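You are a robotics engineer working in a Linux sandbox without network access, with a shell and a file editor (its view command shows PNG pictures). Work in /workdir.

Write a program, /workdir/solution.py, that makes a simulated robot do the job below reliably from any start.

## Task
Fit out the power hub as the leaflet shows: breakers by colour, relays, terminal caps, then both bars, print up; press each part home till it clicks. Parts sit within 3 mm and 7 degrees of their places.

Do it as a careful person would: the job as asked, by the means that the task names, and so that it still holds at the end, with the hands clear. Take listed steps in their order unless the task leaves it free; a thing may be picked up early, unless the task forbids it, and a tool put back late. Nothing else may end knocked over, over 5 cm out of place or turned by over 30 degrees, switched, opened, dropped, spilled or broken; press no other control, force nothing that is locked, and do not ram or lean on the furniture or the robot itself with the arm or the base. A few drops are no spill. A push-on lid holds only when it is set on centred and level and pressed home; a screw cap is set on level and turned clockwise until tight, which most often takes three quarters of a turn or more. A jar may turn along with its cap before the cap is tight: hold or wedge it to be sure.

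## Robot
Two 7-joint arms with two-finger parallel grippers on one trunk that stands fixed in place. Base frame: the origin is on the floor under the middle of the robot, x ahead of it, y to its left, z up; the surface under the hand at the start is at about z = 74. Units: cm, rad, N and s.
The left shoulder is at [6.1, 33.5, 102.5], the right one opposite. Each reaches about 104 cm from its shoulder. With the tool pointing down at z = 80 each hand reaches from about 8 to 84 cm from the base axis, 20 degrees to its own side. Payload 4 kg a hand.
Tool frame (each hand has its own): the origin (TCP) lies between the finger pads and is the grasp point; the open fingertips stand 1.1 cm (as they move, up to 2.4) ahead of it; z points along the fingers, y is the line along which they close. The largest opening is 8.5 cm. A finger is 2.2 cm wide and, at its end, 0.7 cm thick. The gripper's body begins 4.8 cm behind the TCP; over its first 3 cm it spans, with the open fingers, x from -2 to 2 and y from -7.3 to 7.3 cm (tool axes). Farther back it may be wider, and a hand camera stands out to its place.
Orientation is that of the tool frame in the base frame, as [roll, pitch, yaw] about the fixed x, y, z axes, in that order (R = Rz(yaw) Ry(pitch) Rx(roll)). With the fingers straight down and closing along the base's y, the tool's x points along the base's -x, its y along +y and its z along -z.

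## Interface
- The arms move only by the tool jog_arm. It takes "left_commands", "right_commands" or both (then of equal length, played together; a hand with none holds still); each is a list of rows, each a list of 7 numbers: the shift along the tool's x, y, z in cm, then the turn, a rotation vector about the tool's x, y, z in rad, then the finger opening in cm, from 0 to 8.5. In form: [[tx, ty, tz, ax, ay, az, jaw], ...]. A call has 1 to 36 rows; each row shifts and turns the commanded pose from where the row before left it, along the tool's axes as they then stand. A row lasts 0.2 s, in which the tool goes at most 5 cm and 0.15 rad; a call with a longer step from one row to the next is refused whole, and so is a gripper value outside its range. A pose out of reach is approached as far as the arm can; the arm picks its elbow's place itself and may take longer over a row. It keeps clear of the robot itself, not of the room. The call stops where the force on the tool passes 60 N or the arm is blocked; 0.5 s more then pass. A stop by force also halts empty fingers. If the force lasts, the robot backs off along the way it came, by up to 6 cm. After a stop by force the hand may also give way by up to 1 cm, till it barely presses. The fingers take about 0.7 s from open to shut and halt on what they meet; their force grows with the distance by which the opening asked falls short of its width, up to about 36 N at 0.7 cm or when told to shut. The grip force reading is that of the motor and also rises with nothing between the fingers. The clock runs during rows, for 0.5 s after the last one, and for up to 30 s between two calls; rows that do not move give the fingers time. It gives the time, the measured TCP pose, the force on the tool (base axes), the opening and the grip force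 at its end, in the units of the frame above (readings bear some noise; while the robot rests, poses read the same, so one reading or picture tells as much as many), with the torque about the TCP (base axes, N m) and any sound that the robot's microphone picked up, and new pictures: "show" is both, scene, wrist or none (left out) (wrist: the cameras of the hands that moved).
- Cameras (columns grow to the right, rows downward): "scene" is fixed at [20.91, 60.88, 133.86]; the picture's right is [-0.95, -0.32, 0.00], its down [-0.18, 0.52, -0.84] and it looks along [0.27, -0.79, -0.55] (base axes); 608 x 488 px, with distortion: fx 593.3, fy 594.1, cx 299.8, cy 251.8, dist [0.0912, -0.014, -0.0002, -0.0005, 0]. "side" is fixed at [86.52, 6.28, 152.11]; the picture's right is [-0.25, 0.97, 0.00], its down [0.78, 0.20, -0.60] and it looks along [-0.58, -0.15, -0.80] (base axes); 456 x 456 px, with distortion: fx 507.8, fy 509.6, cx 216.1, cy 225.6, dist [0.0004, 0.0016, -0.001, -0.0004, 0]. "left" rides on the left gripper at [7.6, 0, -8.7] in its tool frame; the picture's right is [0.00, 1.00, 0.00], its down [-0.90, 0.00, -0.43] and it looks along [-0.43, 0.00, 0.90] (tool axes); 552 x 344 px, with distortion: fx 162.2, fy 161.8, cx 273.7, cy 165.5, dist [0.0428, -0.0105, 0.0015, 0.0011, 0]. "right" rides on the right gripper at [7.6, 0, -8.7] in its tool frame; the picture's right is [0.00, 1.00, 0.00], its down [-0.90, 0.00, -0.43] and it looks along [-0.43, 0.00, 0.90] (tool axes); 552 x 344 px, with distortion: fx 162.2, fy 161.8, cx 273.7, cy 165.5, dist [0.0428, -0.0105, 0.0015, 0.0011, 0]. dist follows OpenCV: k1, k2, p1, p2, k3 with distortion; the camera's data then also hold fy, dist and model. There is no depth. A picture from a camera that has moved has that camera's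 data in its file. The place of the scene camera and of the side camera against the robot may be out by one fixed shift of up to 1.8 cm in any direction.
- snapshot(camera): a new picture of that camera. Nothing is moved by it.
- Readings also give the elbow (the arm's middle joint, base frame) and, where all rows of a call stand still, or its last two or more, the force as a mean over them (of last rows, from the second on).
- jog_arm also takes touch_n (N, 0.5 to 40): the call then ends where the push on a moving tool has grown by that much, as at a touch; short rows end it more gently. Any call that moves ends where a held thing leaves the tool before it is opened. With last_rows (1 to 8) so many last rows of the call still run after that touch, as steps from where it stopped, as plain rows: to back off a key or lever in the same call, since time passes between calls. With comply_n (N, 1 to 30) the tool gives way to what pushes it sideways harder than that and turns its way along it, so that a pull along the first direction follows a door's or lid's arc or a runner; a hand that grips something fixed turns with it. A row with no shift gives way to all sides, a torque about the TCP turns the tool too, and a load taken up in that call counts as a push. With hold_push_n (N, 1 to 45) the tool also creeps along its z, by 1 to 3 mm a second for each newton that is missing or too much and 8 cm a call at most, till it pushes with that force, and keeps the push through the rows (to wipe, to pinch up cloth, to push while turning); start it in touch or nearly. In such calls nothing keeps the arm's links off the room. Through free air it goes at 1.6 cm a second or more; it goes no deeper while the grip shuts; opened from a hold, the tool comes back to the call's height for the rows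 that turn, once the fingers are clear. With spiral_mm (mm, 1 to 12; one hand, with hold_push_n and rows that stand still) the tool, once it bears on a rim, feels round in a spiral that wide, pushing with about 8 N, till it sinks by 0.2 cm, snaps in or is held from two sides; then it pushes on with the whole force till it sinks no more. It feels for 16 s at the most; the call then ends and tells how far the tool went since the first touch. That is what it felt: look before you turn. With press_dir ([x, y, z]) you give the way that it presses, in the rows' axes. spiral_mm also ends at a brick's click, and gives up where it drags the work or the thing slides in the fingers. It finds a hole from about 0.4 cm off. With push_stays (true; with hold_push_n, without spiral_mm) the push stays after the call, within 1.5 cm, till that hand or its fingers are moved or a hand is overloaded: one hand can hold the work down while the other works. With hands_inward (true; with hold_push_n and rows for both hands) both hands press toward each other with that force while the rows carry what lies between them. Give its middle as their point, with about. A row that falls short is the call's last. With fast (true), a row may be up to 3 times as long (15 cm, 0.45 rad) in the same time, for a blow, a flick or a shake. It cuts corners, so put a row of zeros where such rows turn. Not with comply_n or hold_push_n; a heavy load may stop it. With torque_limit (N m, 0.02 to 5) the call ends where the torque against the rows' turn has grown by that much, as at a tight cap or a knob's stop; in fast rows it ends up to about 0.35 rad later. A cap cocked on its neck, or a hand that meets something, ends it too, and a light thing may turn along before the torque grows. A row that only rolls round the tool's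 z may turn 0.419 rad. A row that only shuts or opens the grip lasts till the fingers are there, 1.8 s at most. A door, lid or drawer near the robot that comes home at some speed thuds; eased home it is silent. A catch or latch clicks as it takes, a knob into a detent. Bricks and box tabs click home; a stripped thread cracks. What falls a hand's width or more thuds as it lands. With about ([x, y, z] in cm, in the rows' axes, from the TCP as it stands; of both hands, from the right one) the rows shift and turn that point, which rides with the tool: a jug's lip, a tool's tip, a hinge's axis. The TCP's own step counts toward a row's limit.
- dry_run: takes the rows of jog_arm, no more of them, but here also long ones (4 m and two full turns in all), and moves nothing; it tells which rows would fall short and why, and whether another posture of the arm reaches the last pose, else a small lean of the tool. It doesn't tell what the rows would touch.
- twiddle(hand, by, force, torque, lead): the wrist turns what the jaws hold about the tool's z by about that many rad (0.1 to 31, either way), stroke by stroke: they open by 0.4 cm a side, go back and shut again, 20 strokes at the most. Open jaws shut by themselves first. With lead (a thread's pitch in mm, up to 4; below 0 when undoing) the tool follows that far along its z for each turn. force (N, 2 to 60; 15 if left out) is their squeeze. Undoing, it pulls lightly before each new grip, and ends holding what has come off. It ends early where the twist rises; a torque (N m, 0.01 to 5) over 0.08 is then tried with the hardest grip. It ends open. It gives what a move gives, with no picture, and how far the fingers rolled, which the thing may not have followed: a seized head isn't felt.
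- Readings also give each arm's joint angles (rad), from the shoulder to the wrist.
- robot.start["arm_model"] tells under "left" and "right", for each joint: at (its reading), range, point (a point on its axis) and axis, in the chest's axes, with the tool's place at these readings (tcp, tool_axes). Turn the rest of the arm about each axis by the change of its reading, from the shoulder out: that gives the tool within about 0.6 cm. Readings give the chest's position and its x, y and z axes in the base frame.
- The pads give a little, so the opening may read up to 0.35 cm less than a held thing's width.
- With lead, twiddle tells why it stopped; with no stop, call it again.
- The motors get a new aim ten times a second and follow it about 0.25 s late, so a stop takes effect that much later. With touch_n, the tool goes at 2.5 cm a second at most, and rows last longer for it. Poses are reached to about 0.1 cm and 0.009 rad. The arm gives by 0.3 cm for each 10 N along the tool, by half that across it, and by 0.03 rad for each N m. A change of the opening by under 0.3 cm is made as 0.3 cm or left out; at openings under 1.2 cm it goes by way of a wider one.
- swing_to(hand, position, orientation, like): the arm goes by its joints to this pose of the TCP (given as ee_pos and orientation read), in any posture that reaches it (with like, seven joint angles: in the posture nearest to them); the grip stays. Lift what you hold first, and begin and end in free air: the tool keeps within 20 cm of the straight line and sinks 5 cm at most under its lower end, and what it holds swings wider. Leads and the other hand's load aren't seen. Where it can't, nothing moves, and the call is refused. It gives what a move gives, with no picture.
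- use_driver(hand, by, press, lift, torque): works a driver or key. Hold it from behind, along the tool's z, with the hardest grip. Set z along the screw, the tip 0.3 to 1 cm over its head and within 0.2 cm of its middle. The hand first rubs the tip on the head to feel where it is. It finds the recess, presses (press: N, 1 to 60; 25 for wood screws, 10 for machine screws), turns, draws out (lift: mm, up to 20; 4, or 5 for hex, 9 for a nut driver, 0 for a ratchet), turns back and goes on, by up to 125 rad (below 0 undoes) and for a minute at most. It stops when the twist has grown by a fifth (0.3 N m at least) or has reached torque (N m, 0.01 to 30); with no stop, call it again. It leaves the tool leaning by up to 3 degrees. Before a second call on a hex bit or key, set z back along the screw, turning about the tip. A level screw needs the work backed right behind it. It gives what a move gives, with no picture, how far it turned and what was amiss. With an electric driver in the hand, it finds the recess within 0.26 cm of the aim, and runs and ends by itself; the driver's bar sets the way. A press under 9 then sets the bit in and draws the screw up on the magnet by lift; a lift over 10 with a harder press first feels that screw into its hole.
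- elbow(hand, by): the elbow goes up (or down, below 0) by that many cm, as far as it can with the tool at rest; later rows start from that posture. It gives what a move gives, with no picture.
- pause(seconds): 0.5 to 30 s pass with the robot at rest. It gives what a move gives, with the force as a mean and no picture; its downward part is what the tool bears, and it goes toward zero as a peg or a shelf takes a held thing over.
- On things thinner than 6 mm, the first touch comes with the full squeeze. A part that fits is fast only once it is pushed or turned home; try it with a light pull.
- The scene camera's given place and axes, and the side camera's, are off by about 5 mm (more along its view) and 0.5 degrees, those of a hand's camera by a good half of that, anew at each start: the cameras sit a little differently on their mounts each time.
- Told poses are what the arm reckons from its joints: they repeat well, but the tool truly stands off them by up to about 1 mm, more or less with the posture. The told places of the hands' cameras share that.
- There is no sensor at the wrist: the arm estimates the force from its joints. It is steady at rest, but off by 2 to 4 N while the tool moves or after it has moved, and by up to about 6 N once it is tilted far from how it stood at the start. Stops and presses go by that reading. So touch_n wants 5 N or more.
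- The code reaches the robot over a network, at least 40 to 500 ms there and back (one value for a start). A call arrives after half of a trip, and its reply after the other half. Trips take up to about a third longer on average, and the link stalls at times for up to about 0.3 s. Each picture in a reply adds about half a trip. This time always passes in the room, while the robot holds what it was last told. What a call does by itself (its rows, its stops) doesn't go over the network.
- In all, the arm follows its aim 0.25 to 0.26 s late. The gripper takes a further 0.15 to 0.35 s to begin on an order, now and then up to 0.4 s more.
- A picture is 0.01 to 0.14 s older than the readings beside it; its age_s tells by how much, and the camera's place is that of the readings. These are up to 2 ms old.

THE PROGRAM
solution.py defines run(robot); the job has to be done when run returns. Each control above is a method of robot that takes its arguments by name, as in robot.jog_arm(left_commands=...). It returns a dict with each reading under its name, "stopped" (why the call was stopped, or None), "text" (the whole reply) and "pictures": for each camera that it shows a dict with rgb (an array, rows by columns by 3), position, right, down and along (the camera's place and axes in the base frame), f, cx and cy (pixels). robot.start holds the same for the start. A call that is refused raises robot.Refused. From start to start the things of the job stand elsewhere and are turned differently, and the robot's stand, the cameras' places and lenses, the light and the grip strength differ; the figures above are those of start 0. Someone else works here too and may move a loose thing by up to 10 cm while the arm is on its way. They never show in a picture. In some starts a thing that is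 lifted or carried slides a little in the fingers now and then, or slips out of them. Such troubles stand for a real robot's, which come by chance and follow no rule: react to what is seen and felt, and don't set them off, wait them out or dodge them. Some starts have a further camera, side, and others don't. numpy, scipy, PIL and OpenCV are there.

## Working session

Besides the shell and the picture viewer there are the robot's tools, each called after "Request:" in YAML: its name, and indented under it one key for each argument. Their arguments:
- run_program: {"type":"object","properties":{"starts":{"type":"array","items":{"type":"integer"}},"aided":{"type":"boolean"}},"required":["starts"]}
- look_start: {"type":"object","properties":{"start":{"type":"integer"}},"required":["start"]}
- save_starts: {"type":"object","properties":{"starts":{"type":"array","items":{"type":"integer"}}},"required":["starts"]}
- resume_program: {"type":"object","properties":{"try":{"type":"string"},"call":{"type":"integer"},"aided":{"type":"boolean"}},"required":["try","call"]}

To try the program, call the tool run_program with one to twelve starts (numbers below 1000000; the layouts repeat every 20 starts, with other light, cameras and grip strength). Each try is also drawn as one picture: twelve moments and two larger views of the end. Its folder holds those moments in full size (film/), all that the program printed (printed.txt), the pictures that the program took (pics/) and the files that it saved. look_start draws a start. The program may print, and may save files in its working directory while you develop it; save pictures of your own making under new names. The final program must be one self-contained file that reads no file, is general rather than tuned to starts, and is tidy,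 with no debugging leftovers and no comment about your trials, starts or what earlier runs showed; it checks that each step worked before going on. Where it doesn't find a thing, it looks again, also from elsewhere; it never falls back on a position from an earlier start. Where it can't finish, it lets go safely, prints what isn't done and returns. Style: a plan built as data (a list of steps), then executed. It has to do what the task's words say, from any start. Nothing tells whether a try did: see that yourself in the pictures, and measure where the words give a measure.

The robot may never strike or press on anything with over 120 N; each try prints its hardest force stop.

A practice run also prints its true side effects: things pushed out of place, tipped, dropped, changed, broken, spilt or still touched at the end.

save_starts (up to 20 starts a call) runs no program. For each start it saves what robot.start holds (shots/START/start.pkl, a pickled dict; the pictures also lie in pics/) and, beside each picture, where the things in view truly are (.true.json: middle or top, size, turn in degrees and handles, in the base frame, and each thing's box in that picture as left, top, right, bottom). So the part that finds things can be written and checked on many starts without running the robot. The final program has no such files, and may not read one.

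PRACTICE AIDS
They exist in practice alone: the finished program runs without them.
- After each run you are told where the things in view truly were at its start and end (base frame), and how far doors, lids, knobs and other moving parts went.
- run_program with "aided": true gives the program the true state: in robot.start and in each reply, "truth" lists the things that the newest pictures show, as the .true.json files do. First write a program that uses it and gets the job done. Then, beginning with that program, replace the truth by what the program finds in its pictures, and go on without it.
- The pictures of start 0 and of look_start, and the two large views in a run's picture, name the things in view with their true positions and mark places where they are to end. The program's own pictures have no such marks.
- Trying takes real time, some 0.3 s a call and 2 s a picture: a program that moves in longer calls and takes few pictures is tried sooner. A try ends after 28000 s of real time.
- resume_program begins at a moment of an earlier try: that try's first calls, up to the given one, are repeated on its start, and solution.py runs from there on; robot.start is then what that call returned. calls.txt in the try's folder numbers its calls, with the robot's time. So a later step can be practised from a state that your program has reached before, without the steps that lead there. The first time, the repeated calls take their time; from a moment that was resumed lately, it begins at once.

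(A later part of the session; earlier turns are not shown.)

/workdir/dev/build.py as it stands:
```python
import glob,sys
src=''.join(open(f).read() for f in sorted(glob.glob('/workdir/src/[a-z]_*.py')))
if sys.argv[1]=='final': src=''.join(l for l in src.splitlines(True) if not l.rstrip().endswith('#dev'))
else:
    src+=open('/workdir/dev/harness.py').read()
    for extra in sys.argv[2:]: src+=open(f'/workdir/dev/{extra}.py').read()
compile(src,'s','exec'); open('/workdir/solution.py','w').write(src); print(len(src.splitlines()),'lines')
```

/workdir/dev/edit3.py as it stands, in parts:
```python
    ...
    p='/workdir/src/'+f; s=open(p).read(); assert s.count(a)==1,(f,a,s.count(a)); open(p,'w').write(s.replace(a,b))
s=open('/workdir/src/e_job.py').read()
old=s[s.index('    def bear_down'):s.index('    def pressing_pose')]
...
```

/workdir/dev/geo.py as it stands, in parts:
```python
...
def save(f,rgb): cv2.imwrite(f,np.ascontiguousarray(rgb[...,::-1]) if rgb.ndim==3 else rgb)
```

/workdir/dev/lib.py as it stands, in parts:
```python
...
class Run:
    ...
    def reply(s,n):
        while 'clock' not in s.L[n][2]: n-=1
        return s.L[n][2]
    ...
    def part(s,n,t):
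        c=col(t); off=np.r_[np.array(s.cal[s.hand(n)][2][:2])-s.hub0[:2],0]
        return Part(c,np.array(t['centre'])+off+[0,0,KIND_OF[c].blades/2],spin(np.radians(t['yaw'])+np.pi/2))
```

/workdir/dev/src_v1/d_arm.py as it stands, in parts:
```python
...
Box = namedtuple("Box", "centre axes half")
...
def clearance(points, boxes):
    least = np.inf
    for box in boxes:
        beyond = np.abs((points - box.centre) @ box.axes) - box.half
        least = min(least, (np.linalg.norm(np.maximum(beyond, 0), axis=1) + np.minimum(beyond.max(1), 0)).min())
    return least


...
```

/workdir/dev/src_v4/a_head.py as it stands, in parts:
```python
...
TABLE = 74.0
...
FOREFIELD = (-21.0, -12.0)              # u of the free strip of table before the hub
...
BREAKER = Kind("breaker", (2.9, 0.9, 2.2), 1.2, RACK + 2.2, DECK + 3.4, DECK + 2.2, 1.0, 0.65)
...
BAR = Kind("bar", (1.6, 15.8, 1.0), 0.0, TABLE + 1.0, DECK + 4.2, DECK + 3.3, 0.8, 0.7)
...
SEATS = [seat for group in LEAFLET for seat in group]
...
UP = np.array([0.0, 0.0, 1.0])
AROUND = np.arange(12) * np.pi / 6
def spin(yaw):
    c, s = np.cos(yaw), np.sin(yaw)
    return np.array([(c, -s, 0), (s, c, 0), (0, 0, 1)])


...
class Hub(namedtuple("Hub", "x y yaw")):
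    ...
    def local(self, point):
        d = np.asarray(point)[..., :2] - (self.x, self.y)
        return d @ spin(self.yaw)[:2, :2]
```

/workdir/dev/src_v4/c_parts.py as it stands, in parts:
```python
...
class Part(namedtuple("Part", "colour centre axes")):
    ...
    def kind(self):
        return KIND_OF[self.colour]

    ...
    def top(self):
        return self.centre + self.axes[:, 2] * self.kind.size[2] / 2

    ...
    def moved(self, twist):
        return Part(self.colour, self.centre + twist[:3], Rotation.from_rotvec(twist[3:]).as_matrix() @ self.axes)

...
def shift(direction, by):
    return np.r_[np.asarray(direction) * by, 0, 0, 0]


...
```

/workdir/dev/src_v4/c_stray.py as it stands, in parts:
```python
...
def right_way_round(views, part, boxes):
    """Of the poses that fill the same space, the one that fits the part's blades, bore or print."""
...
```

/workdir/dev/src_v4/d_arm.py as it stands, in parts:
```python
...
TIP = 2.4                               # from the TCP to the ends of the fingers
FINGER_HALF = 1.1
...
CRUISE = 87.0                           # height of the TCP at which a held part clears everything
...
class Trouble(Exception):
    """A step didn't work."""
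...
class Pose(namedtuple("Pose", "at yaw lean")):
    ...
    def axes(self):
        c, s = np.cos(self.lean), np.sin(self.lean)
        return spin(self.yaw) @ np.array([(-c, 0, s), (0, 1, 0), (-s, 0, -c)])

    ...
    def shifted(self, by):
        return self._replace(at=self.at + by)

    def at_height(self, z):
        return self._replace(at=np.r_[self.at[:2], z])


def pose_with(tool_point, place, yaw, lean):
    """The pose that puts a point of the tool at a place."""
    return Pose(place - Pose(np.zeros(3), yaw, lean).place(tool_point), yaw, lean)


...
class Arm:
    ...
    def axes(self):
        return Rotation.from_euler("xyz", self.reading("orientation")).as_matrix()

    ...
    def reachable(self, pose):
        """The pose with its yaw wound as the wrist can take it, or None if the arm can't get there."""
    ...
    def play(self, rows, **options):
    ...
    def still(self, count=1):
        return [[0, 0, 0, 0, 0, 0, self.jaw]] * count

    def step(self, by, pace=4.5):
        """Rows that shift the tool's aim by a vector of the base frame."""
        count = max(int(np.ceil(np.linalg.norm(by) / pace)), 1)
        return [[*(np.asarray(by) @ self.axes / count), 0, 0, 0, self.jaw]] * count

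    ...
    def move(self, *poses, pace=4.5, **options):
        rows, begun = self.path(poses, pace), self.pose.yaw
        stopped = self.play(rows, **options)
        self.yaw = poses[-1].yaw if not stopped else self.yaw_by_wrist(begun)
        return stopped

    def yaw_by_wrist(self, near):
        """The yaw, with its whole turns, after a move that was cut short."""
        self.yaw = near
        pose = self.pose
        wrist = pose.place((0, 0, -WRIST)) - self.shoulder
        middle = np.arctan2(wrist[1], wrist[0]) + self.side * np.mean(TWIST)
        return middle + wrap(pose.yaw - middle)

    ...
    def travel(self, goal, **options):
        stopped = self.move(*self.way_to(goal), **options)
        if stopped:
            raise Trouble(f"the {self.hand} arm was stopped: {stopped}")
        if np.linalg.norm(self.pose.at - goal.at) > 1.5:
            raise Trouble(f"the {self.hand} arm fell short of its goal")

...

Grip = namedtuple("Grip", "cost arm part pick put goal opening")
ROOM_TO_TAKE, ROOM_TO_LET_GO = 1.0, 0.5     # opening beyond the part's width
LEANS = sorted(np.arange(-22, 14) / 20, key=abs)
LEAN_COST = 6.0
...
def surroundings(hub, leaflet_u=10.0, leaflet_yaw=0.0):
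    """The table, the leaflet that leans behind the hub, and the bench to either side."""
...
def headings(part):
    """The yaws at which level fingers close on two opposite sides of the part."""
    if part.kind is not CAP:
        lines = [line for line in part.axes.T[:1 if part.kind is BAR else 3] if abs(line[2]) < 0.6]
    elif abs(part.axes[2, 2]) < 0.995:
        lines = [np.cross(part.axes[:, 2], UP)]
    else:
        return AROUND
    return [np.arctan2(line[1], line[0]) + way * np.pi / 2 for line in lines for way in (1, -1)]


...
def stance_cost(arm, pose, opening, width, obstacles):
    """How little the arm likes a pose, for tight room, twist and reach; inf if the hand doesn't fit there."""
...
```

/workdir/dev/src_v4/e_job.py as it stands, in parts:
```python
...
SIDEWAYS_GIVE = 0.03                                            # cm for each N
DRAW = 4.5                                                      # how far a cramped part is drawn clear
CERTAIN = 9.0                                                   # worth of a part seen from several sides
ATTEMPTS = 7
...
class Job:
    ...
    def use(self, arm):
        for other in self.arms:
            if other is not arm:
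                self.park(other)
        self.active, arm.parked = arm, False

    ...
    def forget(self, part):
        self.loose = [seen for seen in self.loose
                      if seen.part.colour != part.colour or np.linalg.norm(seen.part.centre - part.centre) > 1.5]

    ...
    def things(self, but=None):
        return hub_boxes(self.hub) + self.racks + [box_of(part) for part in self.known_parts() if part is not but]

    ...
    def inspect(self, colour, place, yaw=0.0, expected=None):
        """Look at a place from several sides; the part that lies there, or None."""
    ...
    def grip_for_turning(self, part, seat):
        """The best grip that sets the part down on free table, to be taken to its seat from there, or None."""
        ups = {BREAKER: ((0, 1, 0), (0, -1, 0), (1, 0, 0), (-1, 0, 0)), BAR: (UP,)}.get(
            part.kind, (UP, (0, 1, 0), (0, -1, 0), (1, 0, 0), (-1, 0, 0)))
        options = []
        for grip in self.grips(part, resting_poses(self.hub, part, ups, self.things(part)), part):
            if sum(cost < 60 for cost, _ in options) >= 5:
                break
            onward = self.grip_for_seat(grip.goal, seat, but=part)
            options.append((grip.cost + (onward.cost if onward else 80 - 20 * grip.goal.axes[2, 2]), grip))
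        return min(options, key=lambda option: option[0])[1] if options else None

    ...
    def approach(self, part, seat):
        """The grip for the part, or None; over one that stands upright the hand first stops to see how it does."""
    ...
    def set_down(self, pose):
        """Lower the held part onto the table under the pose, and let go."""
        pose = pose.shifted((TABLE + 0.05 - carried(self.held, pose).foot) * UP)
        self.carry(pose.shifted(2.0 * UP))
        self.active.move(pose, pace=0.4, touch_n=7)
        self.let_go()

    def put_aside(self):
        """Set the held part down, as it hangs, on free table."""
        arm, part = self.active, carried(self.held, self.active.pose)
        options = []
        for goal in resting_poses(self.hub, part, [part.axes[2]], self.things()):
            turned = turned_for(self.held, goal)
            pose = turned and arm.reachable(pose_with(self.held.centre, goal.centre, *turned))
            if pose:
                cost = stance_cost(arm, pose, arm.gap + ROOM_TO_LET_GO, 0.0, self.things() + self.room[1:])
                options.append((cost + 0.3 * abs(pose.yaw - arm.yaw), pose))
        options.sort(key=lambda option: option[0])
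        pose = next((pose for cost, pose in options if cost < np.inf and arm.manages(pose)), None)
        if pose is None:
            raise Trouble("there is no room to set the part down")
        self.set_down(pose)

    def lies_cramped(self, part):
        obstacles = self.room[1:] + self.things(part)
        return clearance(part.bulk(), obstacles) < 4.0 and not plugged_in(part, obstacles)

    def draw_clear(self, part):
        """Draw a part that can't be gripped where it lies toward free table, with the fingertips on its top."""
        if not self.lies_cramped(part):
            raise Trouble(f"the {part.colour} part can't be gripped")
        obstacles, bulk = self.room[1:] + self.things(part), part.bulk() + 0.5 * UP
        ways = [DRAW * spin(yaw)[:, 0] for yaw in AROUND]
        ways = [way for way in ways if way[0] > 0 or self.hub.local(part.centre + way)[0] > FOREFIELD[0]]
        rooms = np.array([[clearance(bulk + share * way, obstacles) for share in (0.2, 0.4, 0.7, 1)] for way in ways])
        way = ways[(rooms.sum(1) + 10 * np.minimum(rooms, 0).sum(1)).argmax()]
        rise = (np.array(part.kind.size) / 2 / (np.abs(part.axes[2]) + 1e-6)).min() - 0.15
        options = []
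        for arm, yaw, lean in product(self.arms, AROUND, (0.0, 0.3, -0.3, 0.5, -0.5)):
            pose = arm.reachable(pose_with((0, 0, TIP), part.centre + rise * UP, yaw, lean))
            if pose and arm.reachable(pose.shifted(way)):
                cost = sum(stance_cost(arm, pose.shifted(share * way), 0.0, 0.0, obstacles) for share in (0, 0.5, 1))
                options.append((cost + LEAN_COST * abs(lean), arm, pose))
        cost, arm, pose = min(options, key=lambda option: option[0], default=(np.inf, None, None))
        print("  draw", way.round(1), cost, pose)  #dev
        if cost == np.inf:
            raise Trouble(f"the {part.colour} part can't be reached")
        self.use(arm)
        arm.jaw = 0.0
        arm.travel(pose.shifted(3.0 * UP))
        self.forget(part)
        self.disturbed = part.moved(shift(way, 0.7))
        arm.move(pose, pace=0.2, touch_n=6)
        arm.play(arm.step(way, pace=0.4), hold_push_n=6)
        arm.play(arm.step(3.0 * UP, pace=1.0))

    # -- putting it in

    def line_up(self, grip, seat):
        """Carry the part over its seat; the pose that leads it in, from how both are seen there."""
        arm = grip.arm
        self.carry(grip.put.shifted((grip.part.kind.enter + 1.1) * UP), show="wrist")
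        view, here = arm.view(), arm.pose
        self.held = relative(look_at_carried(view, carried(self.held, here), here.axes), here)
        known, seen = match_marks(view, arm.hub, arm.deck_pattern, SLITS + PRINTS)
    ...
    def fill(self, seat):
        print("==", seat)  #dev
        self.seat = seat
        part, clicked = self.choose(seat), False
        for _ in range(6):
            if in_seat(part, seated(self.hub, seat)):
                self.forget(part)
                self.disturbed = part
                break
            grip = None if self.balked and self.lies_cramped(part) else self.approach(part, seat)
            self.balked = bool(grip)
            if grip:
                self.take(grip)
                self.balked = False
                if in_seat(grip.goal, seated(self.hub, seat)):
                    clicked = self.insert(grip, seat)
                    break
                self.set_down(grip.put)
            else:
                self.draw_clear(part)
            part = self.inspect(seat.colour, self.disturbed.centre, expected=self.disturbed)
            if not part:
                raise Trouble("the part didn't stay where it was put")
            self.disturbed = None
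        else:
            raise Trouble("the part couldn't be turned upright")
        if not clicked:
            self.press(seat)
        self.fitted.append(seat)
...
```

```bash
cd /workdir; cat > dev/edit9.py <<'E'
def sub(f, a, b):
    s = open(f).read(); assert s.count(a) == 1, (s.count(a), a); open(f, 'w').write(s.replace(a, b))
J = '/workdir/src/e_job.py'; D = '/workdir/src/d_arm.py'
s = open(J).read()
a = s.index("    def draw_clear(self, part):"); b = s.index("    # -- putting it in")
s = s[:a] + '''    def strokes(self, part, spot, way, yaws):
        """The ways in which a hand has room to draw its shut fingertips along from a spot on the part."""
        obstacles = self.room[1:] + self.things(part)
        for arm, yaw, lean in product(self.arms, yaws, (0.0, 0.3, -0.3, 0.5, -0.5)):
            pose = arm.reachable(pose_with((0, 0, TIP), spot, yaw, lean))
            if pose and arm.reachable(pose.shifted(way)):
                cost = sum(stance_cost(arm, pose.shifted(share * way), 0.0, 0.0, obstacles) for share in (0, 0.5, 1))
                if cost < np.inf:
                    yield Stroke(cost + LEAN_COST * abs(lean), arm, pose, way)

    def clearing_strokes(self, part):
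        """Strokes that draw a part toward free table."""
        obstacles, bulk = self.room[1:] + self.things(part), part.bulk() + 0.5 * UP
        ways = [DRAW * spin(yaw)[:, 0] for yaw in AROUND]
        ways = [way for way in ways if way[0] > 0 or self.hub.local(part.centre + way)[0] > FOREFIELD[0]]
        rooms = np.array([[clearance(bulk + share * way, obstacles) for share in (0.2, 0.4, 0.7, 1)] for way in ways])
        way = ways[(rooms.sum(1) + 10 * np.minimum(rooms, 0).sum(1)).argmax()]
        rise = (np.array(part.kind.size) / 2 / (np.abs(part.axes[2]) + 1e-6)).min() - 0.15
        return [*self.strokes(part, part.centre + rise * UP, way, AROUND)]

    def toppling_strokes(self, part):
        """Strokes that tip a bar on the table a quarter turn toward print up, bearing on the edge of its top."""
        if part.kind is not BAR or part.axes[2, 2] > 0.5 or part.centre[2] > TABLE + 1.1:
            return []
        bulk, strokes = part.bulk(), []
        for yaw in headings(part):
            way = spin(yaw)[:, 1]
            if way @ part.axes[:, 2] < 0.5 and clearance(bulk + TOPPLE * way, self.room[1:] + self.things(part)) > 0.3:
                ahead, rise = ((bulk - part.centre) @ np.c_[way, UP]).max(0) + (FINGER_HALF - 0.35, -0.15)
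                spot = part.centre + ahead * way + rise * UP
                strokes += self.strokes(part, spot, TOPPLE * way, (yaw - np.pi / 2, yaw + np.pi / 2))
        return strokes

    def drag(self, part, strokes):
        if not strokes:
            raise Trouble(f"the {part.colour} part can't be gripped")
        _, arm, pose, way = min(strokes, key=lambda stroke: stroke.cost)
        print("  draw", way.round(1), _, pose)  #dev
        self.use(arm)
        arm.jaw = 0.0
        arm.travel(pose.shifted(3.0 * UP))
        self.forget(part)
        self.disturbed = part.moved(shift(way, 0.7))
        arm.move(pose, pace=0.2, touch_n=6)
        arm.play(arm.step(way, pace=0.4), hold_push_n=6)
        arm.play(arm.step(3.0 * UP, pace=1.0))

''' + s[b:]
open(J, 'w').write(s)
sub(J, '''            grip = None if self.balked and self.lies_cramped(part) else self.approach(part, seat)
''', '''            toppling, cramped = self.toppling_strokes(part), self.lies_cramped(part)
            grip = None if toppling or self.balked and cramped else self.approach(part, seat)
''')
sub(J, '''                self.draw_clear(part)
''', '''                self.drag(part, toppling or cramped and self.clearing_strokes(part))
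''')
sub(J, '''        self.set_down(pose)

''', '''        self.set_down(pose)
        self.balked = False

''')
sub(J, '''DRAW = 4.5                                                      # how far a cramped part is drawn clear
''', '''DRAW, TOPPLE = 4.5, 2.5                                         # strokes that draw a part clear and tip a bar over
''')
sub(J, '''        ups = {BREAKER: ((0, 1, 0), (0, -1, 0), (1, 0, 0), (-1, 0, 0)), BAR: (UP,)}.get(
            part.kind, (UP, (0, 1, 0), (0, -1, 0), (1, 0, 0), (-1, 0, 0)))
''', '''        ends, sides = [(0, 1, 0), (0, -1, 0)], [(1, 0, 0), (-1, 0, 0)]
        ups = {BREAKER: ends + sides, BAR: [UP, -UP] + sides}.get(part.kind, [UP] + ends + sides)
''')
sub(D, '''Grip = namedtuple("Grip", "cost arm part pick put goal opening")
''', '''Grip = namedtuple("Grip", "cost arm part pick put goal opening")
Stroke = namedtuple("Stroke", "cost arm pose way")
''')
sub(D, '''part.axes.T[:1 if part.kind is BAR else 3] if''', '''part.axes.T[::2 if part.kind is BAR else 1] if''')
E
python3 dev/edit9.py; grep -n "def turn_onto" -A3 src/a_head.py; python3 - <<'E'
import numpy as np
from scipy.spatial.transform import Rotation
def turn_onto(a, b):
    return Rotation.from_rotvec(np.cross(a, b) / np.sinc(np.arccos(np.clip(a @ b, -1, 1)) / np.pi)).as_matrix()
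print(turn_onto(np.array([0,0,-1.]),np.array([0,0,1.])))
E
```

```text
68:def turn_onto(a, b):
69-    """The least turn that brings one unit vector onto another."""
70-    return Rotation.from_rotvec(np.cross(a, b) / np.sinc(np.arccos(np.clip(a @ b, -1, 1)) / np.pi)).as_matrix()
71-
[[ 1. -0.  0.]
 [ 0.  1. -0.]
 [ 0.  0.  1.]]
```

```bash
cd /workdir; python3 - <<'E'
import numpy as np, scipy, time, warnings
warnings.simplefilter('error')
print(scipy.__version__)
from scipy.spatial.transform import Rotation
def turn_onto(a, b):
    return Rotation.from_rotvec(np.cross(a, b) / np.sinc(np.arccos(np.clip(a @ b, -1, 1)) / np.pi)).as_matrix()
def t2(a,b): return Rotation.align_vectors([b],[a])[0].as_matrix()
print(t2(np.array([0,0,-1.]),np.array([0,0,1.])).round(3))
a=np.array([.6,0,.8]);b=np.array([0,1.,0])
print(np.abs(t2(a,b)-turn_onto(a,b)).max())
for f in (turn_onto,t2):
    t=time.time()
    for _ in range(1000): f(a,b)
    print(time.time()-t)
E
grep -n "turn_onto" src/*.py
```

```text
1.16.1
[[-1. -0. -0.]
 [ 0.  1. -0.]
 [ 0.  0. -1.]]
0.0
0.030976533889770508
0.05157470703125
src/a_head.py:68:def turn_onto(a, b):
src/d_arm.py:307:            turned = Part(part.colour, np.zeros(3), spin(yaw) @ turn_onto(np.array(up, float), UP))
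src/d_arm.py:323:    axes = turn_onto(line, np.array([0, np.sign(line[1]), 0])) @ axes
```

```bash
cd /workdir; python3 - <<'E'
def sub(f, a, b):
    s = open(f).read(); assert s.count(a) == 1, (s.count(a), a); open(f, 'w').write(s.replace(a, b))
sub('src/a_head.py', "Rotation.from_rotvec(np.cross(a, b) / np.sinc(np.arccos(np.clip(a @ b, -1, 1)) / np.pi)).as_matrix()", "Rotation.align_vectors([b], [a])[0].as_matrix()")
sub('src/d_arm.py', "turn_onto(np.array(up, float), UP)", "turn_onto(up, UP)")
sub('src/d_arm.py', "turn_onto(line, np.array([0, np.sign(line[1]), 0]))", "turn_onto(line, (0, np.sign(line[1]), 0))")
E
cat > dev/topple.py <<'E'

def _setup(robot):
    job = Job(robot); job.hub = Hub(62.5, 4.1, -0.002); job.room = surroundings(job.hub); job.fitted = list(SEATS[:-1])
    for a, hb, fx in zip(job.arms, [(62.414, 4.074, -0.003), (62.628, 4.133, -0.002)], [[0.167, 0.162, 0.147, 0.004, 0.005, 0.004], [-0.021, 0.039, 0.316, 0.001, 0.004, 0.003]]):
        a.hub = Hub(*hb); a.fix = np.array(fx); a.yaw = a.yaw_by_wrist(0.0); a.parked = True
    job.racks = [Box(np.array([55.5, 27.5, 75.]), spin(np.radians(65.3)), np.array([2.75, 14.1, 0.95])), Box(np.array([53.3, -16.3, 75.]), spin(np.radians(94.1)), np.array([2.75, 14.1, 0.95]))]
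    return job
def _run(robot):
    job = _setup(robot)
    def show(part):
        t = [(t['centre'], t['tilt'], t['yaw']) for t in job.active.reply.get('truth', []) if 'bar' in t['name'] and t['centre'][2] < 79]
        print('   seen up', part and part.axes[:, 2].round(2), right_way_round.log, 'truth', t)
    part = job.inspect('white', np.array([45, 6.6, 74.8])); show(part)
    for k in range(9):
        # always tip the same way round for a while, by pretending that the print is where it suits
        fake = part
        if k in (0, 4, 5):
            fake = part._replace(axes=part.axes * (-1, 1, -1))
        strokes = job.toppling_strokes(fake)
        print('k', k, len(strokes))
        if not strokes: continue
        job.drag(part, strokes)
        part = job.inspect('white', job.disturbed.centre, expected=job.disturbed); show(part)
E
python3 dev/build.py dev topple
```

```text
1989 lines
```

Request:
resume_program:
  try: "020_start179"
  call: 697
  aided: true

```text
start 179: the program ran to its end; ended at 1238 s after 52 calls; force stops 0; side effects: none; picture: runs/027_start179/film.png
truly, at the start (base frame, cm): relay middle [65.4, 22.9, 76.5], turned -25.0 degrees; relay middle [64.0, -15.7, 76.5], turned 4.0 degrees; orange breaker middle [56.7, 26.9, 76.4], turned -25.0 degrees; green breaker middle [46.4, -16.9, 76.4], turned 4.0 degrees; orange breaker middle [45.8, 31.9, 76.4], turned -25.0 degrees; yellow breaker middle [54.4, -16.4, 76.4], turned 4.0 degrees; green breaker middle [42.4, -17.2, 76.4], turned 4.0 degrees; yellow breaker middle [49.4, 30.3, 76.4], turned -25.0 degrees; orange breaker middle [58.4, -16.1, 76.4], turned 4.0 degrees; green breaker middle [53.1, 28.6, 76.4], turned -25.0 degrees; orange breaker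 middle [60.3, 25.3, 76.4], turned -25.0 degrees; yellow breaker middle [50.4, -16.6, 76.4], turned 4.0 degrees; black terminal cap middle [40.4, 1.5, 75.0], turned 96.0 degrees; retaining bar middle [44.1, 6.8, 74.5], turned -89.0 degrees; red terminal cap middle [39.5, 24.8, 75.0], turned -109.0 degrees; retaining bar middle [49.3, -0.3, 74.5], turned -97.0 degrees
truly, at the end (base frame, cm): relay middle [65.5, 10.2, 77.9], turned -90.0 degrees; relay middle [59.5, 10.2, 77.9], turned 90.0 degrees; orange breaker middle [65.5, 2.6, 77.7], turned -90.0 degrees; green breaker middle [65.5, 0.2, 77.7], turned 90.0 degrees; orange breaker middle [59.5, 0.2, 77.7], turned -90.0 degrees; yellow breaker middle [65.5, -4.6, 77.7], turned 90.0 degrees; green breaker middle [59.5, -4.6, 77.7], turned 90.0 degrees; yellow breaker middle [65.5, 5.0, 77.7], turned -90.0 degrees; orange breaker middle [65.5, -2.2, 77.7], turned 89.0 degrees; green breaker middle [59.5, 2.6, 77.7], turned -90.0 degrees; orange breaker middle [59.5, 5.0, 77.7], turned -90.0 degrees; yellow breaker middle [59.5, -2.2, 77.7], turned 90.0 degrees; black terminal cap middle [59.5, 14.3, 78.2], turned 92.0 degrees; retaining bar middle [41.8, 7.0, 74.5], turned -97.0 degrees; red terminal cap middle [65.5, 14.3, 78.2], turned -177.0 degrees; retaining bar middle [65.5, 0.2, 80.0], turned -90.0 degrees
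 calls 52 clock 1238.4
```

```bash
cd /workdir; grep -v "MOVED\|SLID" runs/027_start179/log.txt | cut -c1-200
```

```text
  inspect left 4 at [45.   6.6 74.8] score 0.87 [45.01  6.66 74.8 ] tilt 90 foot 74.00 [([45.1, 6.6, 74.8], 90)]
   seen up [ 0.99 -0.17  0.  ] [0.07, 0.05] truth [([45.1, 6.6, 74.8], 90, -100.0)]
k 0 6
  draw [ 2.5 -0.4  0. ] 5.653372232756448 Pose(at=array([46.93773878,  6.32188459, 77.7428128 ]), yaw=np.float64(-0.1731658294767885), lean=-0.3)
  inspect left 4 at [46.7  6.4 74.8] score 0.88 [45.1   6.54 74.5 ] tilt 180 foot 74.00 [([45.2, 6.5, 74.5], 180)]
   seen up [ 0. -0. -1.] [0.07, 0.01] truth [([45.2, 6.5, 74.5], 180, -100.0)]
k 1 38
  draw [-2.5  0.4  0. ] 0.10477852178773811 Pose(at=array([43.57643738,  6.80730308, 77.25000024]), yaw=np.float64(-0.1746308696462302), lean=0.0)
  inspect left 4 at [43.4  6.8 74.5] score 0.86 [42.96  6.92 74.8 ] tilt 90 foot 74.00 [([43.0, 6.8, 74.8], 90)]
   seen up [ 0.98 -0.18  0.  ] [0.07, 0.04] truth [([43.0, 6.8, 74.8], 90, -100.0)]
k 2 20
  draw [-2.5  0.4  0. ] 0.10647306258526026 Pose(at=array([41.72588577,  7.13662546, 77.85000805]), yaw=np.float64(-0.1774551043087671), lean=0.0)
  inspect left 4 at [41.2  7.2 74.8] score 0.87 [42.13  7.01 74.5 ] tilt 0 foot 74.00 [([42.2, 6.9, 74.5], 0)]
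   seen up [ 0. -0.  1.] [0.11, 0.07] truth [([42.2, 6.9, 74.5], 0, -100.0)]
k 3 0
k 4 14
  draw [ 2.5 -0.5  0. ] 5.659616991700232 Pose(at=array([44.34780829,  6.59659454, 77.14281494]), yaw=np.float64(-0.18360767909094533), lean=-0.3)
  inspect left 4 at [43.8  6.7 74.5] score 0.87 [41.35  7.16 74.5 ] tilt 0 foot 74.00 [([41.4, 7.1, 74.5], 0)]
   seen up [ 0. -0.  1.] [0.2, 0.07] truth [([41.4, 7.1, 74.5], 0, -98.0)]
k 5 14
  draw [ 2.5 -0.4  0. ] 5.635122852065953 Pose(at=array([43.58883809,  6.83507233, 77.14280801]), yaw=np.float64(-0.14273418147520278), lean=-0.3)
  inspect left 4 at [43.1  6.9 74.5] score 0.85 [42.27  7.07 74.8 ] tilt 90 foot 74.00 [([42.3, 7.0, 74.8], 90)]
   seen up [ 0.99 -0.12  0.  ] [0.07, 0.03] truth [([42.3, 7.0, 74.8], 90, -97.0)]
k 6 20
  draw [-2.5  0.3  0. ] 0.06953071663519586 Pose(at=array([41.02734478,  7.21549513, 77.85004392]), yaw=np.float64(-0.11588452772532642), lean=0.0)
    ! 46 stopped in row 16 (left hand): the force on the tool changed by as much as was asked; the commanded pose now lies on the row's line, as far along as the tool got ["stopped in row 16 (left han
  inspect left 4 at [40.5  7.3 74.8] score 0.89 [41.69  7.07 74.5 ] tilt 0 foot 74.00 [([41.8, 7.0, 74.5], 0)]
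   seen up [-0. -0.  1.] [0.11, 0.07] truth [([41.8, 7.0, 74.5], 0, -97.0)]
k 7 0
k 8 0
```

```bash
cd /workdir; cat > dev/bardrops.py <<'E'

_plain_run = _run
def _run(robot):
    rng = np.random.default_rng(int(abs(robot.start['left_ee_pos'][0]) * 1000))
    doomed = set(SEATS[14:])
    line_up = Job.line_up
    def dropping(self, grip, seat):
        if seat not in doomed: return line_up(self, grip, seat)
        doomed.remove(seat); arm = grip.arm; here = arm.pose
        goal = grip.put.at_height(CRUISE); u = rng.uniform(-7, -2.5)
        goal = goal.shifted((u - seat.u, rng.uniform(-2, 2), 0))._replace(yaw=goal.yaw + rng.uniform(-0.1, 0.1))
        arm.move(here.at_height(CRUISE), goal); arm.jaw = arm.gap + 1.2; arm.play(arm.still(3))
        print('  DROPPED at', arm.pose.at.round(1))
        raise Trouble('DROPPED')
    Job.line_up = dropping
    _plain_run(robot)
E
python3 dev/build.py dev bardrops
```

```text
1982 lines
```

Request:
run_program:
  starts: [41,46,48,57]

```text
start 41: the program ran to its end; ended at 855 s after 345 calls; force stops 0; side effects: none; picture: runs/028_start41/film.png
truly, at the start (base frame, cm): relay middle [56.0, 19.3, 76.5], turned -24.0 degrees; relay middle [55.9, -19.2, 76.5], turned 7.0 degrees; orange breaker middle [47.3, 23.2, 76.4], turned -24.0 degrees; green breaker middle [38.4, -21.2, 76.4], turned 7.0 degrees; orange breaker middle [36.3, 28.1, 76.4], turned -24.0 degrees; yellow breaker middle [46.3, -20.3, 76.4], turned 7.0 degrees; green breaker middle [34.4, -21.7, 76.4], turned 7.0 degrees; yellow breaker middle [40.0, 26.5, 76.4], turned -24.0 degrees; orange breaker middle [50.3, -19.9, 76.4], turned 7.0 degrees; green breaker middle [43.6, 24.8, 76.4], turned -24.0 degrees; orange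 breaker middle [50.9, 21.6, 76.4], turned -24.0 degrees; yellow breaker middle [42.4, -20.8, 76.4], turned 7.0 degrees; black terminal cap middle [30.1, -5.8, 75.0], turned 31.0 degrees; retaining bar middle [35.2, 0.1, 74.5], turned -98.0 degrees; red terminal cap middle [29.6, 1.0, 75.0], turned -83.0 degrees; retaining bar middle [42.2, -1.3, 74.5], turned -85.0 degrees
truly, at the end (base frame, cm): relay middle [55.5, 5.2, 77.9], turned -90.0 degrees; relay middle [49.5, 5.2, 77.9], turned -90.0 degrees; orange breaker middle [49.5, 0.0, 77.7], turned -90.0 degrees; green breaker middle [49.5, -9.6, 77.7], turned 90.0 degrees; orange breaker middle [55.5, -2.4, 77.7], turned -90.0 degrees; yellow breaker middle [55.5, -9.6, 77.7], turned 90.0 degrees; green breaker middle [55.5, -4.8, 77.7], turned 90.0 degrees; yellow breaker middle [55.5, 0.0, 77.7], turned -90.0 degrees; orange breaker middle [55.5, -7.2, 77.7], turned 91.0 degrees; green breaker middle [49.5, -2.4, 77.7], turned -90.0 degrees; orange breaker middle [49.5, -4.8, 77.7], turned -90.0 degrees; yellow breaker middle [49.5, -7.2, 77.7], turned 90.0 degrees; black terminal cap middle [49.5, 9.3, 78.2], turned 31.0 degrees; retaining bar middle [43.7, -4.4, 74.9], turned -83.0 degrees; red terminal cap middle [55.5, 9.3, 78.2], turned -83.0 degrees; retaining bar middle [41.6, -1.4, 74.5], turned -82.0 degrees
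 white bar at -3.8 cm in the far row: the white part can't be gripped
 white bar at -3.8 cm in the far row: the white part can't be gripped
 white bar at -3.8 cm in the far row: the white part can't be gripped
 white bar at -3.8 cm in the far row: the white part can't be gripped
 white bar at -3.8 cm in the far row: the white part can't be gripped
 white bar at -3.8 cm in the far row: the white part can't be gripped
Not done: fit the white bar at -3.8 cm in the far row; fit the white bar at -3.8 cm in the near row; check the bars; take the hands away
 calls 345 clock 855.1

start 46: the program ran to its end; ended at 895 s after 362 calls; force stops 0; side effects: none; picture: runs/028_start46/film.png
truly, at the start (base frame, cm): relay middle [65.0, 19.6, 76.5], turned -7.0 degrees; relay middle [65.7, -20.1, 76.5], turned 4.0 degrees; orange breaker middle [55.4, 20.8, 76.4], turned -7.0 degrees; green breaker middle [48.1, -21.2, 76.4], turned 4.0 degrees; orange breaker middle [43.5, 22.2, 76.4], turned -7.0 degrees; yellow breaker middle [56.1, -20.7, 76.4], turned 4.0 degrees; green breaker middle [44.1, -21.5, 76.4], turned 4.0 degrees; yellow breaker middle [47.5, 21.7, 76.4], turned -7.0 degrees; orange breaker middle [60.1, -20.5, 76.4], turned 4.0 degrees; green breaker middle [51.5, 21.3, 76.4], turned -7.0 degrees; orange breaker middle [59.4, 20.3, 76.4], turned -7.0 degrees; yellow breaker middle [52.1, -21.0, 76.4], turned 4.0 degrees; black terminal cap middle [41.3, -12.8, 75.0], turned 64.0 degrees; retaining bar middle [45.6, -4.7, 74.5], turned -87.0 degrees; red terminal cap middle [39.7, -7.0, 75.0], turned 61.0 degrees; retaining bar middle [52.0, 0.2, 74.5], turned -93.0 degrees
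truly, at the end (base frame, cm): 
The hub is fitted out.
 calls 362 clock 894.5

start 48: the program ran to its end; ended at 820 s after 347 calls; force stops 0; side effects: none; picture: runs/028_start48/film.png
truly, at the start (base frame, cm): relay middle [67.4, 25.0, 76.5], turned 11.0 degrees; relay middle [70.9, -21.2, 76.5], turned 4.0 degrees; orange breaker middle [58.0, 23.1, 76.4], turned 11.0 degrees; green breaker middle [53.4, -22.5, 76.4], turned 4.0 degrees; orange breaker middle [46.3, 20.7, 76.4], turned 11.0 degrees; yellow breaker middle [61.4, -21.9, 76.4], turned 4.0 degrees; green breaker middle [49.4, -22.8, 76.4], turned 4.0 degrees; yellow breaker middle [50.2, 21.5, 76.4], turned 11.0 degrees; orange breaker middle [65.4, -21.6, 76.4], turned 4.0 degrees; green breaker middle [54.1, 22.3, 76.4], turned 11.0 degrees; orange breaker middle [62.0, 23.9, 76.4], turned 11.0 degrees; yellow breaker middle [57.4, -22.2, 76.4], turned 4.0 degrees; black terminal cap middle [54.7, -14.4, 75.0], turned -113.0 degrees; retaining bar middle [50.9, 0.4, 74.5], turned -92.0 degrees; red terminal cap middle [46.6, 6.0, 75.0], turned -19.0 degrees; retaining bar middle [56.0, -2.0, 74.5], turned -86.0 degrees
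truly, at the end (base frame, cm): relay middle [70.5, 5.2, 77.9], turned 90.0 degrees; relay middle [64.5, 5.2, 77.9], turned 90.0 degrees; orange breaker middle [70.5, -2.4, 77.7], turned -90.0 degrees; green breaker middle [64.5, -9.6, 77.7], turned 91.0 degrees; orange breaker middle [64.5, -4.8, 77.7], turned -90.0 degrees; yellow breaker middle [64.5, -7.2, 77.7], turned 90.0 degrees; green breaker middle [70.5, -4.8, 77.7], turned 89.0 degrees; yellow breaker middle [70.5, 0.0, 77.7], turned -90.0 degrees; orange breaker middle [70.5, -7.2, 77.7], turned 90.0 degrees; green breaker middle [64.5, -2.4, 77.7], turned -89.0 degrees; orange breaker middle [64.5, 0.0, 77.7], turned -91.0 degrees; yellow breaker middle [70.5, -9.6, 77.7], turned 91.0 degrees; black terminal cap middle [64.5, 9.3, 78.2], turned -113.0 degrees; retaining bar middle [50.9, 0.4, 74.5], turned -92.0 degrees; red terminal cap middle [70.5, 9.3, 78.2], turned -19.0 degrees; retaining bar middle [69.9, -14.0, 77.5], turned -37.0 degrees
 white bar at -3.8 cm in the far row: the white part can't be gripped
 white bar at -3.8 cm in the far row: the white part can't be gripped
 white bar at -3.8 cm in the far row: the white part can't be gripped
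 white bar at -3.8 cm in the far row: the white part can't be gripped
 white bar at -3.8 cm in the far row: the white part can't be gripped
 white bar at -3.8 cm in the far row: the white part can't be gripped
Not done: fit the white bar at -3.8 cm in the far row; fit the white bar at -3.8 cm in the near row; check the bars; take the hands away
 calls 347 clock 819.9

start 57: the program ran to its end; ended at 940 s after 365 calls; force stops 0; side effects: none; picture: runs/028_start57/film.png
truly, at the start (base frame, cm): relay middle [74.6, 20.8, 76.5], turned 11.0 degrees; relay middle [72.8, -26.0, 76.5], turned -1.0 degrees; orange breaker middle [65.2, 18.9, 76.4], turned 11.0 degrees; green breaker middle [55.2, -25.7, 76.4], turned -1.0 degrees; orange breaker middle [53.4, 16.5, 76.4], turned 11.0 degrees; yellow breaker middle [63.2, -25.8, 76.4], turned -1.0 degrees; green breaker middle [51.2, -25.7, 76.4], turned -1.0 degrees; yellow breaker middle [57.3, 17.3, 76.4], turned 11.0 degrees; orange breaker middle [67.2, -25.9, 76.4], turned -1.0 degrees; green breaker middle [61.2, 18.1, 76.4], turned 11.0 degrees; orange breaker middle [69.1, 19.7, 76.4], turned 11.0 degrees; yellow breaker middle [59.2, -25.8, 76.4], turned -1.0 degrees; black terminal cap middle [52.8, -18.4, 75.0], turned -99.0 degrees; retaining bar middle [46.6, -12.3, 74.5], turned -97.0 degrees; red terminal cap middle [55.4, 9.1, 75.0], turned -83.0 degrees; retaining bar middle [56.2, -6.2, 74.5], turned -99.0 degrees
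truly, at the end (base frame, cm): relay middle [70.5, 0.2, 77.9], turned -90.0 degrees; relay middle [64.5, 0.2, 77.9], turned 90.0 degrees; orange breaker middle [64.5, -5.0, 77.7], turned -90.0 degrees; green breaker middle [64.5, -14.6, 77.7], turned 90.0 degrees; orange breaker middle [70.5, -7.4, 77.7], turned 90.0 degrees; yellow breaker middle [64.5, -12.2, 77.7], turned 90.0 degrees; green breaker middle [70.5, -9.8, 77.7], turned 91.0 degrees; yellow breaker middle [70.5, -5.0, 77.7], turned -90.0 degrees; orange breaker middle [70.5, -12.2, 77.7], turned 91.0 degrees; green breaker middle [64.5, -7.4, 77.7], turned -90.0 degrees; orange breaker middle [64.5, -9.8, 77.7], turned -91.0 degrees; yellow breaker middle [70.5, -14.6, 77.7], turned 90.0 degrees; black terminal cap middle [64.5, 4.3, 78.2], turned -98.0 degrees; retaining bar middle [70.5, -9.8, 80.0], turned -90.0 degrees; red terminal cap middle [70.5, 4.3, 78.2], turned -80.0 degrees; retaining bar middle [64.5, -9.8, 80.0], turned -90.0 degrees
 blue relay at 6.2 cm in the far row: the fingers closed to 0.0 cm instead of 2.6
The hub is fitted out.
 calls 365 clock 940.1
```

```bash
cd /workdir; for s in 41 48 46 57; do echo "--- $s"; awk '/^== Seat\(colour=.white/{p=1} p' runs/028_start$s/log.txt | grep -v "spots\|gripped 0\|  lead\|  held\|^==\|  look" | cut -c1-150 | head -$([ $s -lt 42 -o $s = 48 ] && echo 7 || echo 24); done; ls runs/028_start41/film runs/028_start41/pics | tail -8; python3 - <<'E'
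from PIL import Image
import glob
ims=[]
for s in (41,48):
    fs=sorted(glob.glob(f'/workdir/runs/028_start{s}/pics/*.png'))
    for f in fs[-4:-2]:
        ims.append(Image.open(f).crop((100,20,450,260)).resize((630,432),Image.LANCZOS))
W=Image.new('RGB',(1260,864))
for i,m in enumerate(ims): W.paste(m,((i%2)*630,(i//2)*432))
W.save('/workdir/v/bars28.png')
E
```

```text
--- 41
  grip gap 1.59 off [ 0.01 -0.    0.02] F [ 0.04 -0.18  1.28] lean 0.00>0.00 yaw 1.42>1.57 cost 5.8
  DROPPED at [48.8 -4.2 87. ]
Could not yet fit the white bar at -3.8 cm in the far row: DROPPED
  inspect right 4 at [47.6 -5.3 76.3] score 0.62 [47.58 -5.   76.4 ] tilt 0 foot 75.90 []
  inspect right 4 at [47.6 -1.5 76.3] score 0.62 [47.59 -5.   76.4 ] tilt 0 foot 75.90 []
  inspect right 4 at [47.4  3.7 76.3] score 0.56 [47.58  3.22 76.4 ] tilt 0 foot 75.90 []
  inspect right 4 at [53.6 -5.3 76.3] score 0.48 [53.26 -4.85 76.56] tilt 162 foot 75.41 []
--- 48
  grip gap 1.61 off [0.01 0.01 0.01] F [1.03 0.39 0.42] lean -0.10>-0.10 yaw -1.50>-1.57 cost 6.4
  DROPPED at [64.6 -6.  87. ]
Could not yet fit the white bar at -3.8 cm in the far row: DROPPED
  inspect right 4 at [ 68.6 -13.2  76.3] score 0.51 [ 68.74 -13.12  78.21] tilt 19 foot 75.29 []
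  inspect right 4 at [ 71.  -14.8  76.3] score 0.42 [ 69.5  -13.63  77.31] tilt 12 foot 75.44 []
  inspect right 4 at [62.7  3.8 76.3] score 0.00 None []
  inspect right 4 at [62.7  1.2 76.3] score 0.00 None []
--- 46
  grip gap 1.6 off [ 0.07 -0.    0.07] F [ 0.81 -1.49 -0.97] lean -0.05>-0.05 yaw 1.62>1.57 cost 6.3
  DROPPED at [55.8 -3.9 86.9]
Could not yet fit the white bar at -3.8 cm in the far row: DROPPED
  inspect right 4 at [48.7 -1.5 76.3] score 0.35 [48.91  2.03 74.5 ] tilt 0 foot 74.00 []
  inspect right 4 at [57.7 -5.1 76.3] score 0.62 [57.7   0.96 76.62] tilt 119 foot 75.62 []
  inspect right 4 at [57.7  3.7 76.3] score 0.37 [55.73  7.06 75.8 ] tilt 0 foot 75.30 []
  inspect right 4 at [57.7  1.1 76.3] score 0.60 [57.79  3.08 76.94] tilt 19 foot 76.19 []
  inspect left 4 at [48.1  5.1 76.3] score 0.68 [48.23  5.14 75.2 ] tilt 180 foot 74.70 []
  grip gap 1.6 off [ 0.04 -0.02  0.03] F [ 0.12 -0.49 -0.08] lean 0.00>-0.00 yaw 0.24>-0.00 cost 2.8
  inspect left 4 at [41.4 11.1 75.2] score 0.88 [41.43 11.24 74.5 ] tilt 0 foot 74.00 []
  grip gap 1.6 off [0.02 0.05 0.07] F [-0.44 -1.44  0.74] lean -0.05>-0.05 yaw 0.02>1.57 cost 5.8
    ! 322 stopped in row 6 (left hand): the arm was blocked; the commanded pose is now the measured one ['stops so far: 1', 'stopped in row 6 (left ha
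  press 0.03/3(-1,-3) 0.03/10(-3,-0) 0.03/16(-4,0) 0.02/21(-5,2) 0.02/28(-5,2) 0.02/33(-6,3) stopped [-7.    5.48 48.41] [] stopped in row 6 (left han
    ! 323 None ['stops so far: 1']
    ! 325 None ['stops so far: 1']
    ! 326 None ['stops so far: 1']
    ! 327 None ['stops so far: 1']
  grip gap 1.6 off [ 0.    0.03 -0.01] F [ 1.29 -2.24 -0.94] lean 0.00>0.00 yaw 1.53>1.57 cost 5.8
    ! 329 None ['stops so far: 1']
    ! 330 None ['stops so far: 1']
    ! 331 None ['stops so far: 1']
  DROPPED at [58.5 -6.3 87.1]
Could not yet fit the white bar at -3.8 cm in the near row: DROPPED
    ! 332 None ['stops so far: 1']
--- 57
  grip gap 1.58 off [-0.03  0.02  0.04] F [ 0.43  0.42 -1.13] lean 0.00>0.00 yaw -1.69>-1.57 cost 5.7
  DROPPED at [ 62.1 -10.3  87.1]
Could not yet fit the white bar at -3.8 cm in the far row: DROPPED
  inspect right 4 at [ 58.6 -10.1  76.3] score 0.82 [ 58.52 -10.19  74.8 ] tilt 90 foot 74.00 []
  grip gap 0.99 off [ 0.04 -0.08  0.13] F [-0.14  0.09  7.79] lean 0.00>0.00 yaw -1.55>-0.00 cost 20.2
  inspect right 4 at [ 46.5 -17.9  74.9] score 0.83 [ 46.66 -17.86  74.8 ] tilt 90 foot 74.00 []
  draw [ 0.  -2.5  0. ] 4.345370887407664 Pose(at=array([ 46.66455769, -19.10571808,  77.85000025]), yaw=np.float64(-1.5695156924058957), lean=0.0)
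  inspect right 4 at [ 46.7 -19.6  74.8] score 0.89 [ 46.65 -17.96  74.5 ] tilt 0 foot 74.00 []
  grip gap 1.58 off [-0.04  0.01 -0.07] F [-0.08  0.76  0.33] lean 0.00>-0.00 yaw -0.07>-1.57 cost 5.3
  press 0.01/4(0,1) 0.00/10(-2,-0) -0.09/16(-4,-1) ['snap'] lean -0.00 aim [-0.1 -0.  -1.3]
  grip gap 1.58 off [-0.02 -0.04 -0.  ] F [0.29 1.4  0.49] lean 0.00>0.00 yaw -1.63>-1.57 cost 5.7
  DROPPED at [61.8 -8.6 87.1]
Could not yet fit the white bar at -3.8 cm in the near row: DROPPED
  inspect right 4 at [58.6 -8.9 76.3] score 0.88 [58.63 -9.04 74.5 ] tilt 180 foot 74.00 []
  draw [-2.5 -0.1  0. ] 0.031514092957909995 Pose(at=array([57.08596378, -9.12267772, 77.25002068]), yaw=np.float64(0.052523488263183316), lean=0.0)
  inspect right 4 at [56.9 -9.1 74.5] score 0.84 [56.65 -9.1  74.8 ] tilt 90 foot 74.00 []
  draw [-2.5 -0.1  0. ] 0.03192336559152076 Pose(at=array([55.40203243, -9.16636383, 77.85015606]), yaw=np.float64(0.053205609319201264), lean=0.0)
  inspect right 4 at [54.9 -9.2 74.8] score 0.89 [55.92 -9.2  74.5 ] tilt 0 foot 74.00 []
  grip gap 1.58 off [ 0.05 -0.01  0.08] F [ 0.06  0.31 -1.08] lean 0.00>0.00 yaw -1.52>-1.57 cost 5.6
  press 0.03/5(-0,-0) 0.02/11(-3,-1) -0.08/18(-4,-1) ['snap'] lean -0.00 aim [-0.  -0.1 -1.3]
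  check Seat(colour='white', u=3.0, v=-3.8) 1.0
  check Seat(colour='white', u=-3.0, v=-3.8) 1.0
The hub is fitted out.
390_right.json
390_right.png
391_right.json
391_right.png
392_right.json
392_right.png
393_right.json
393_right.png
```

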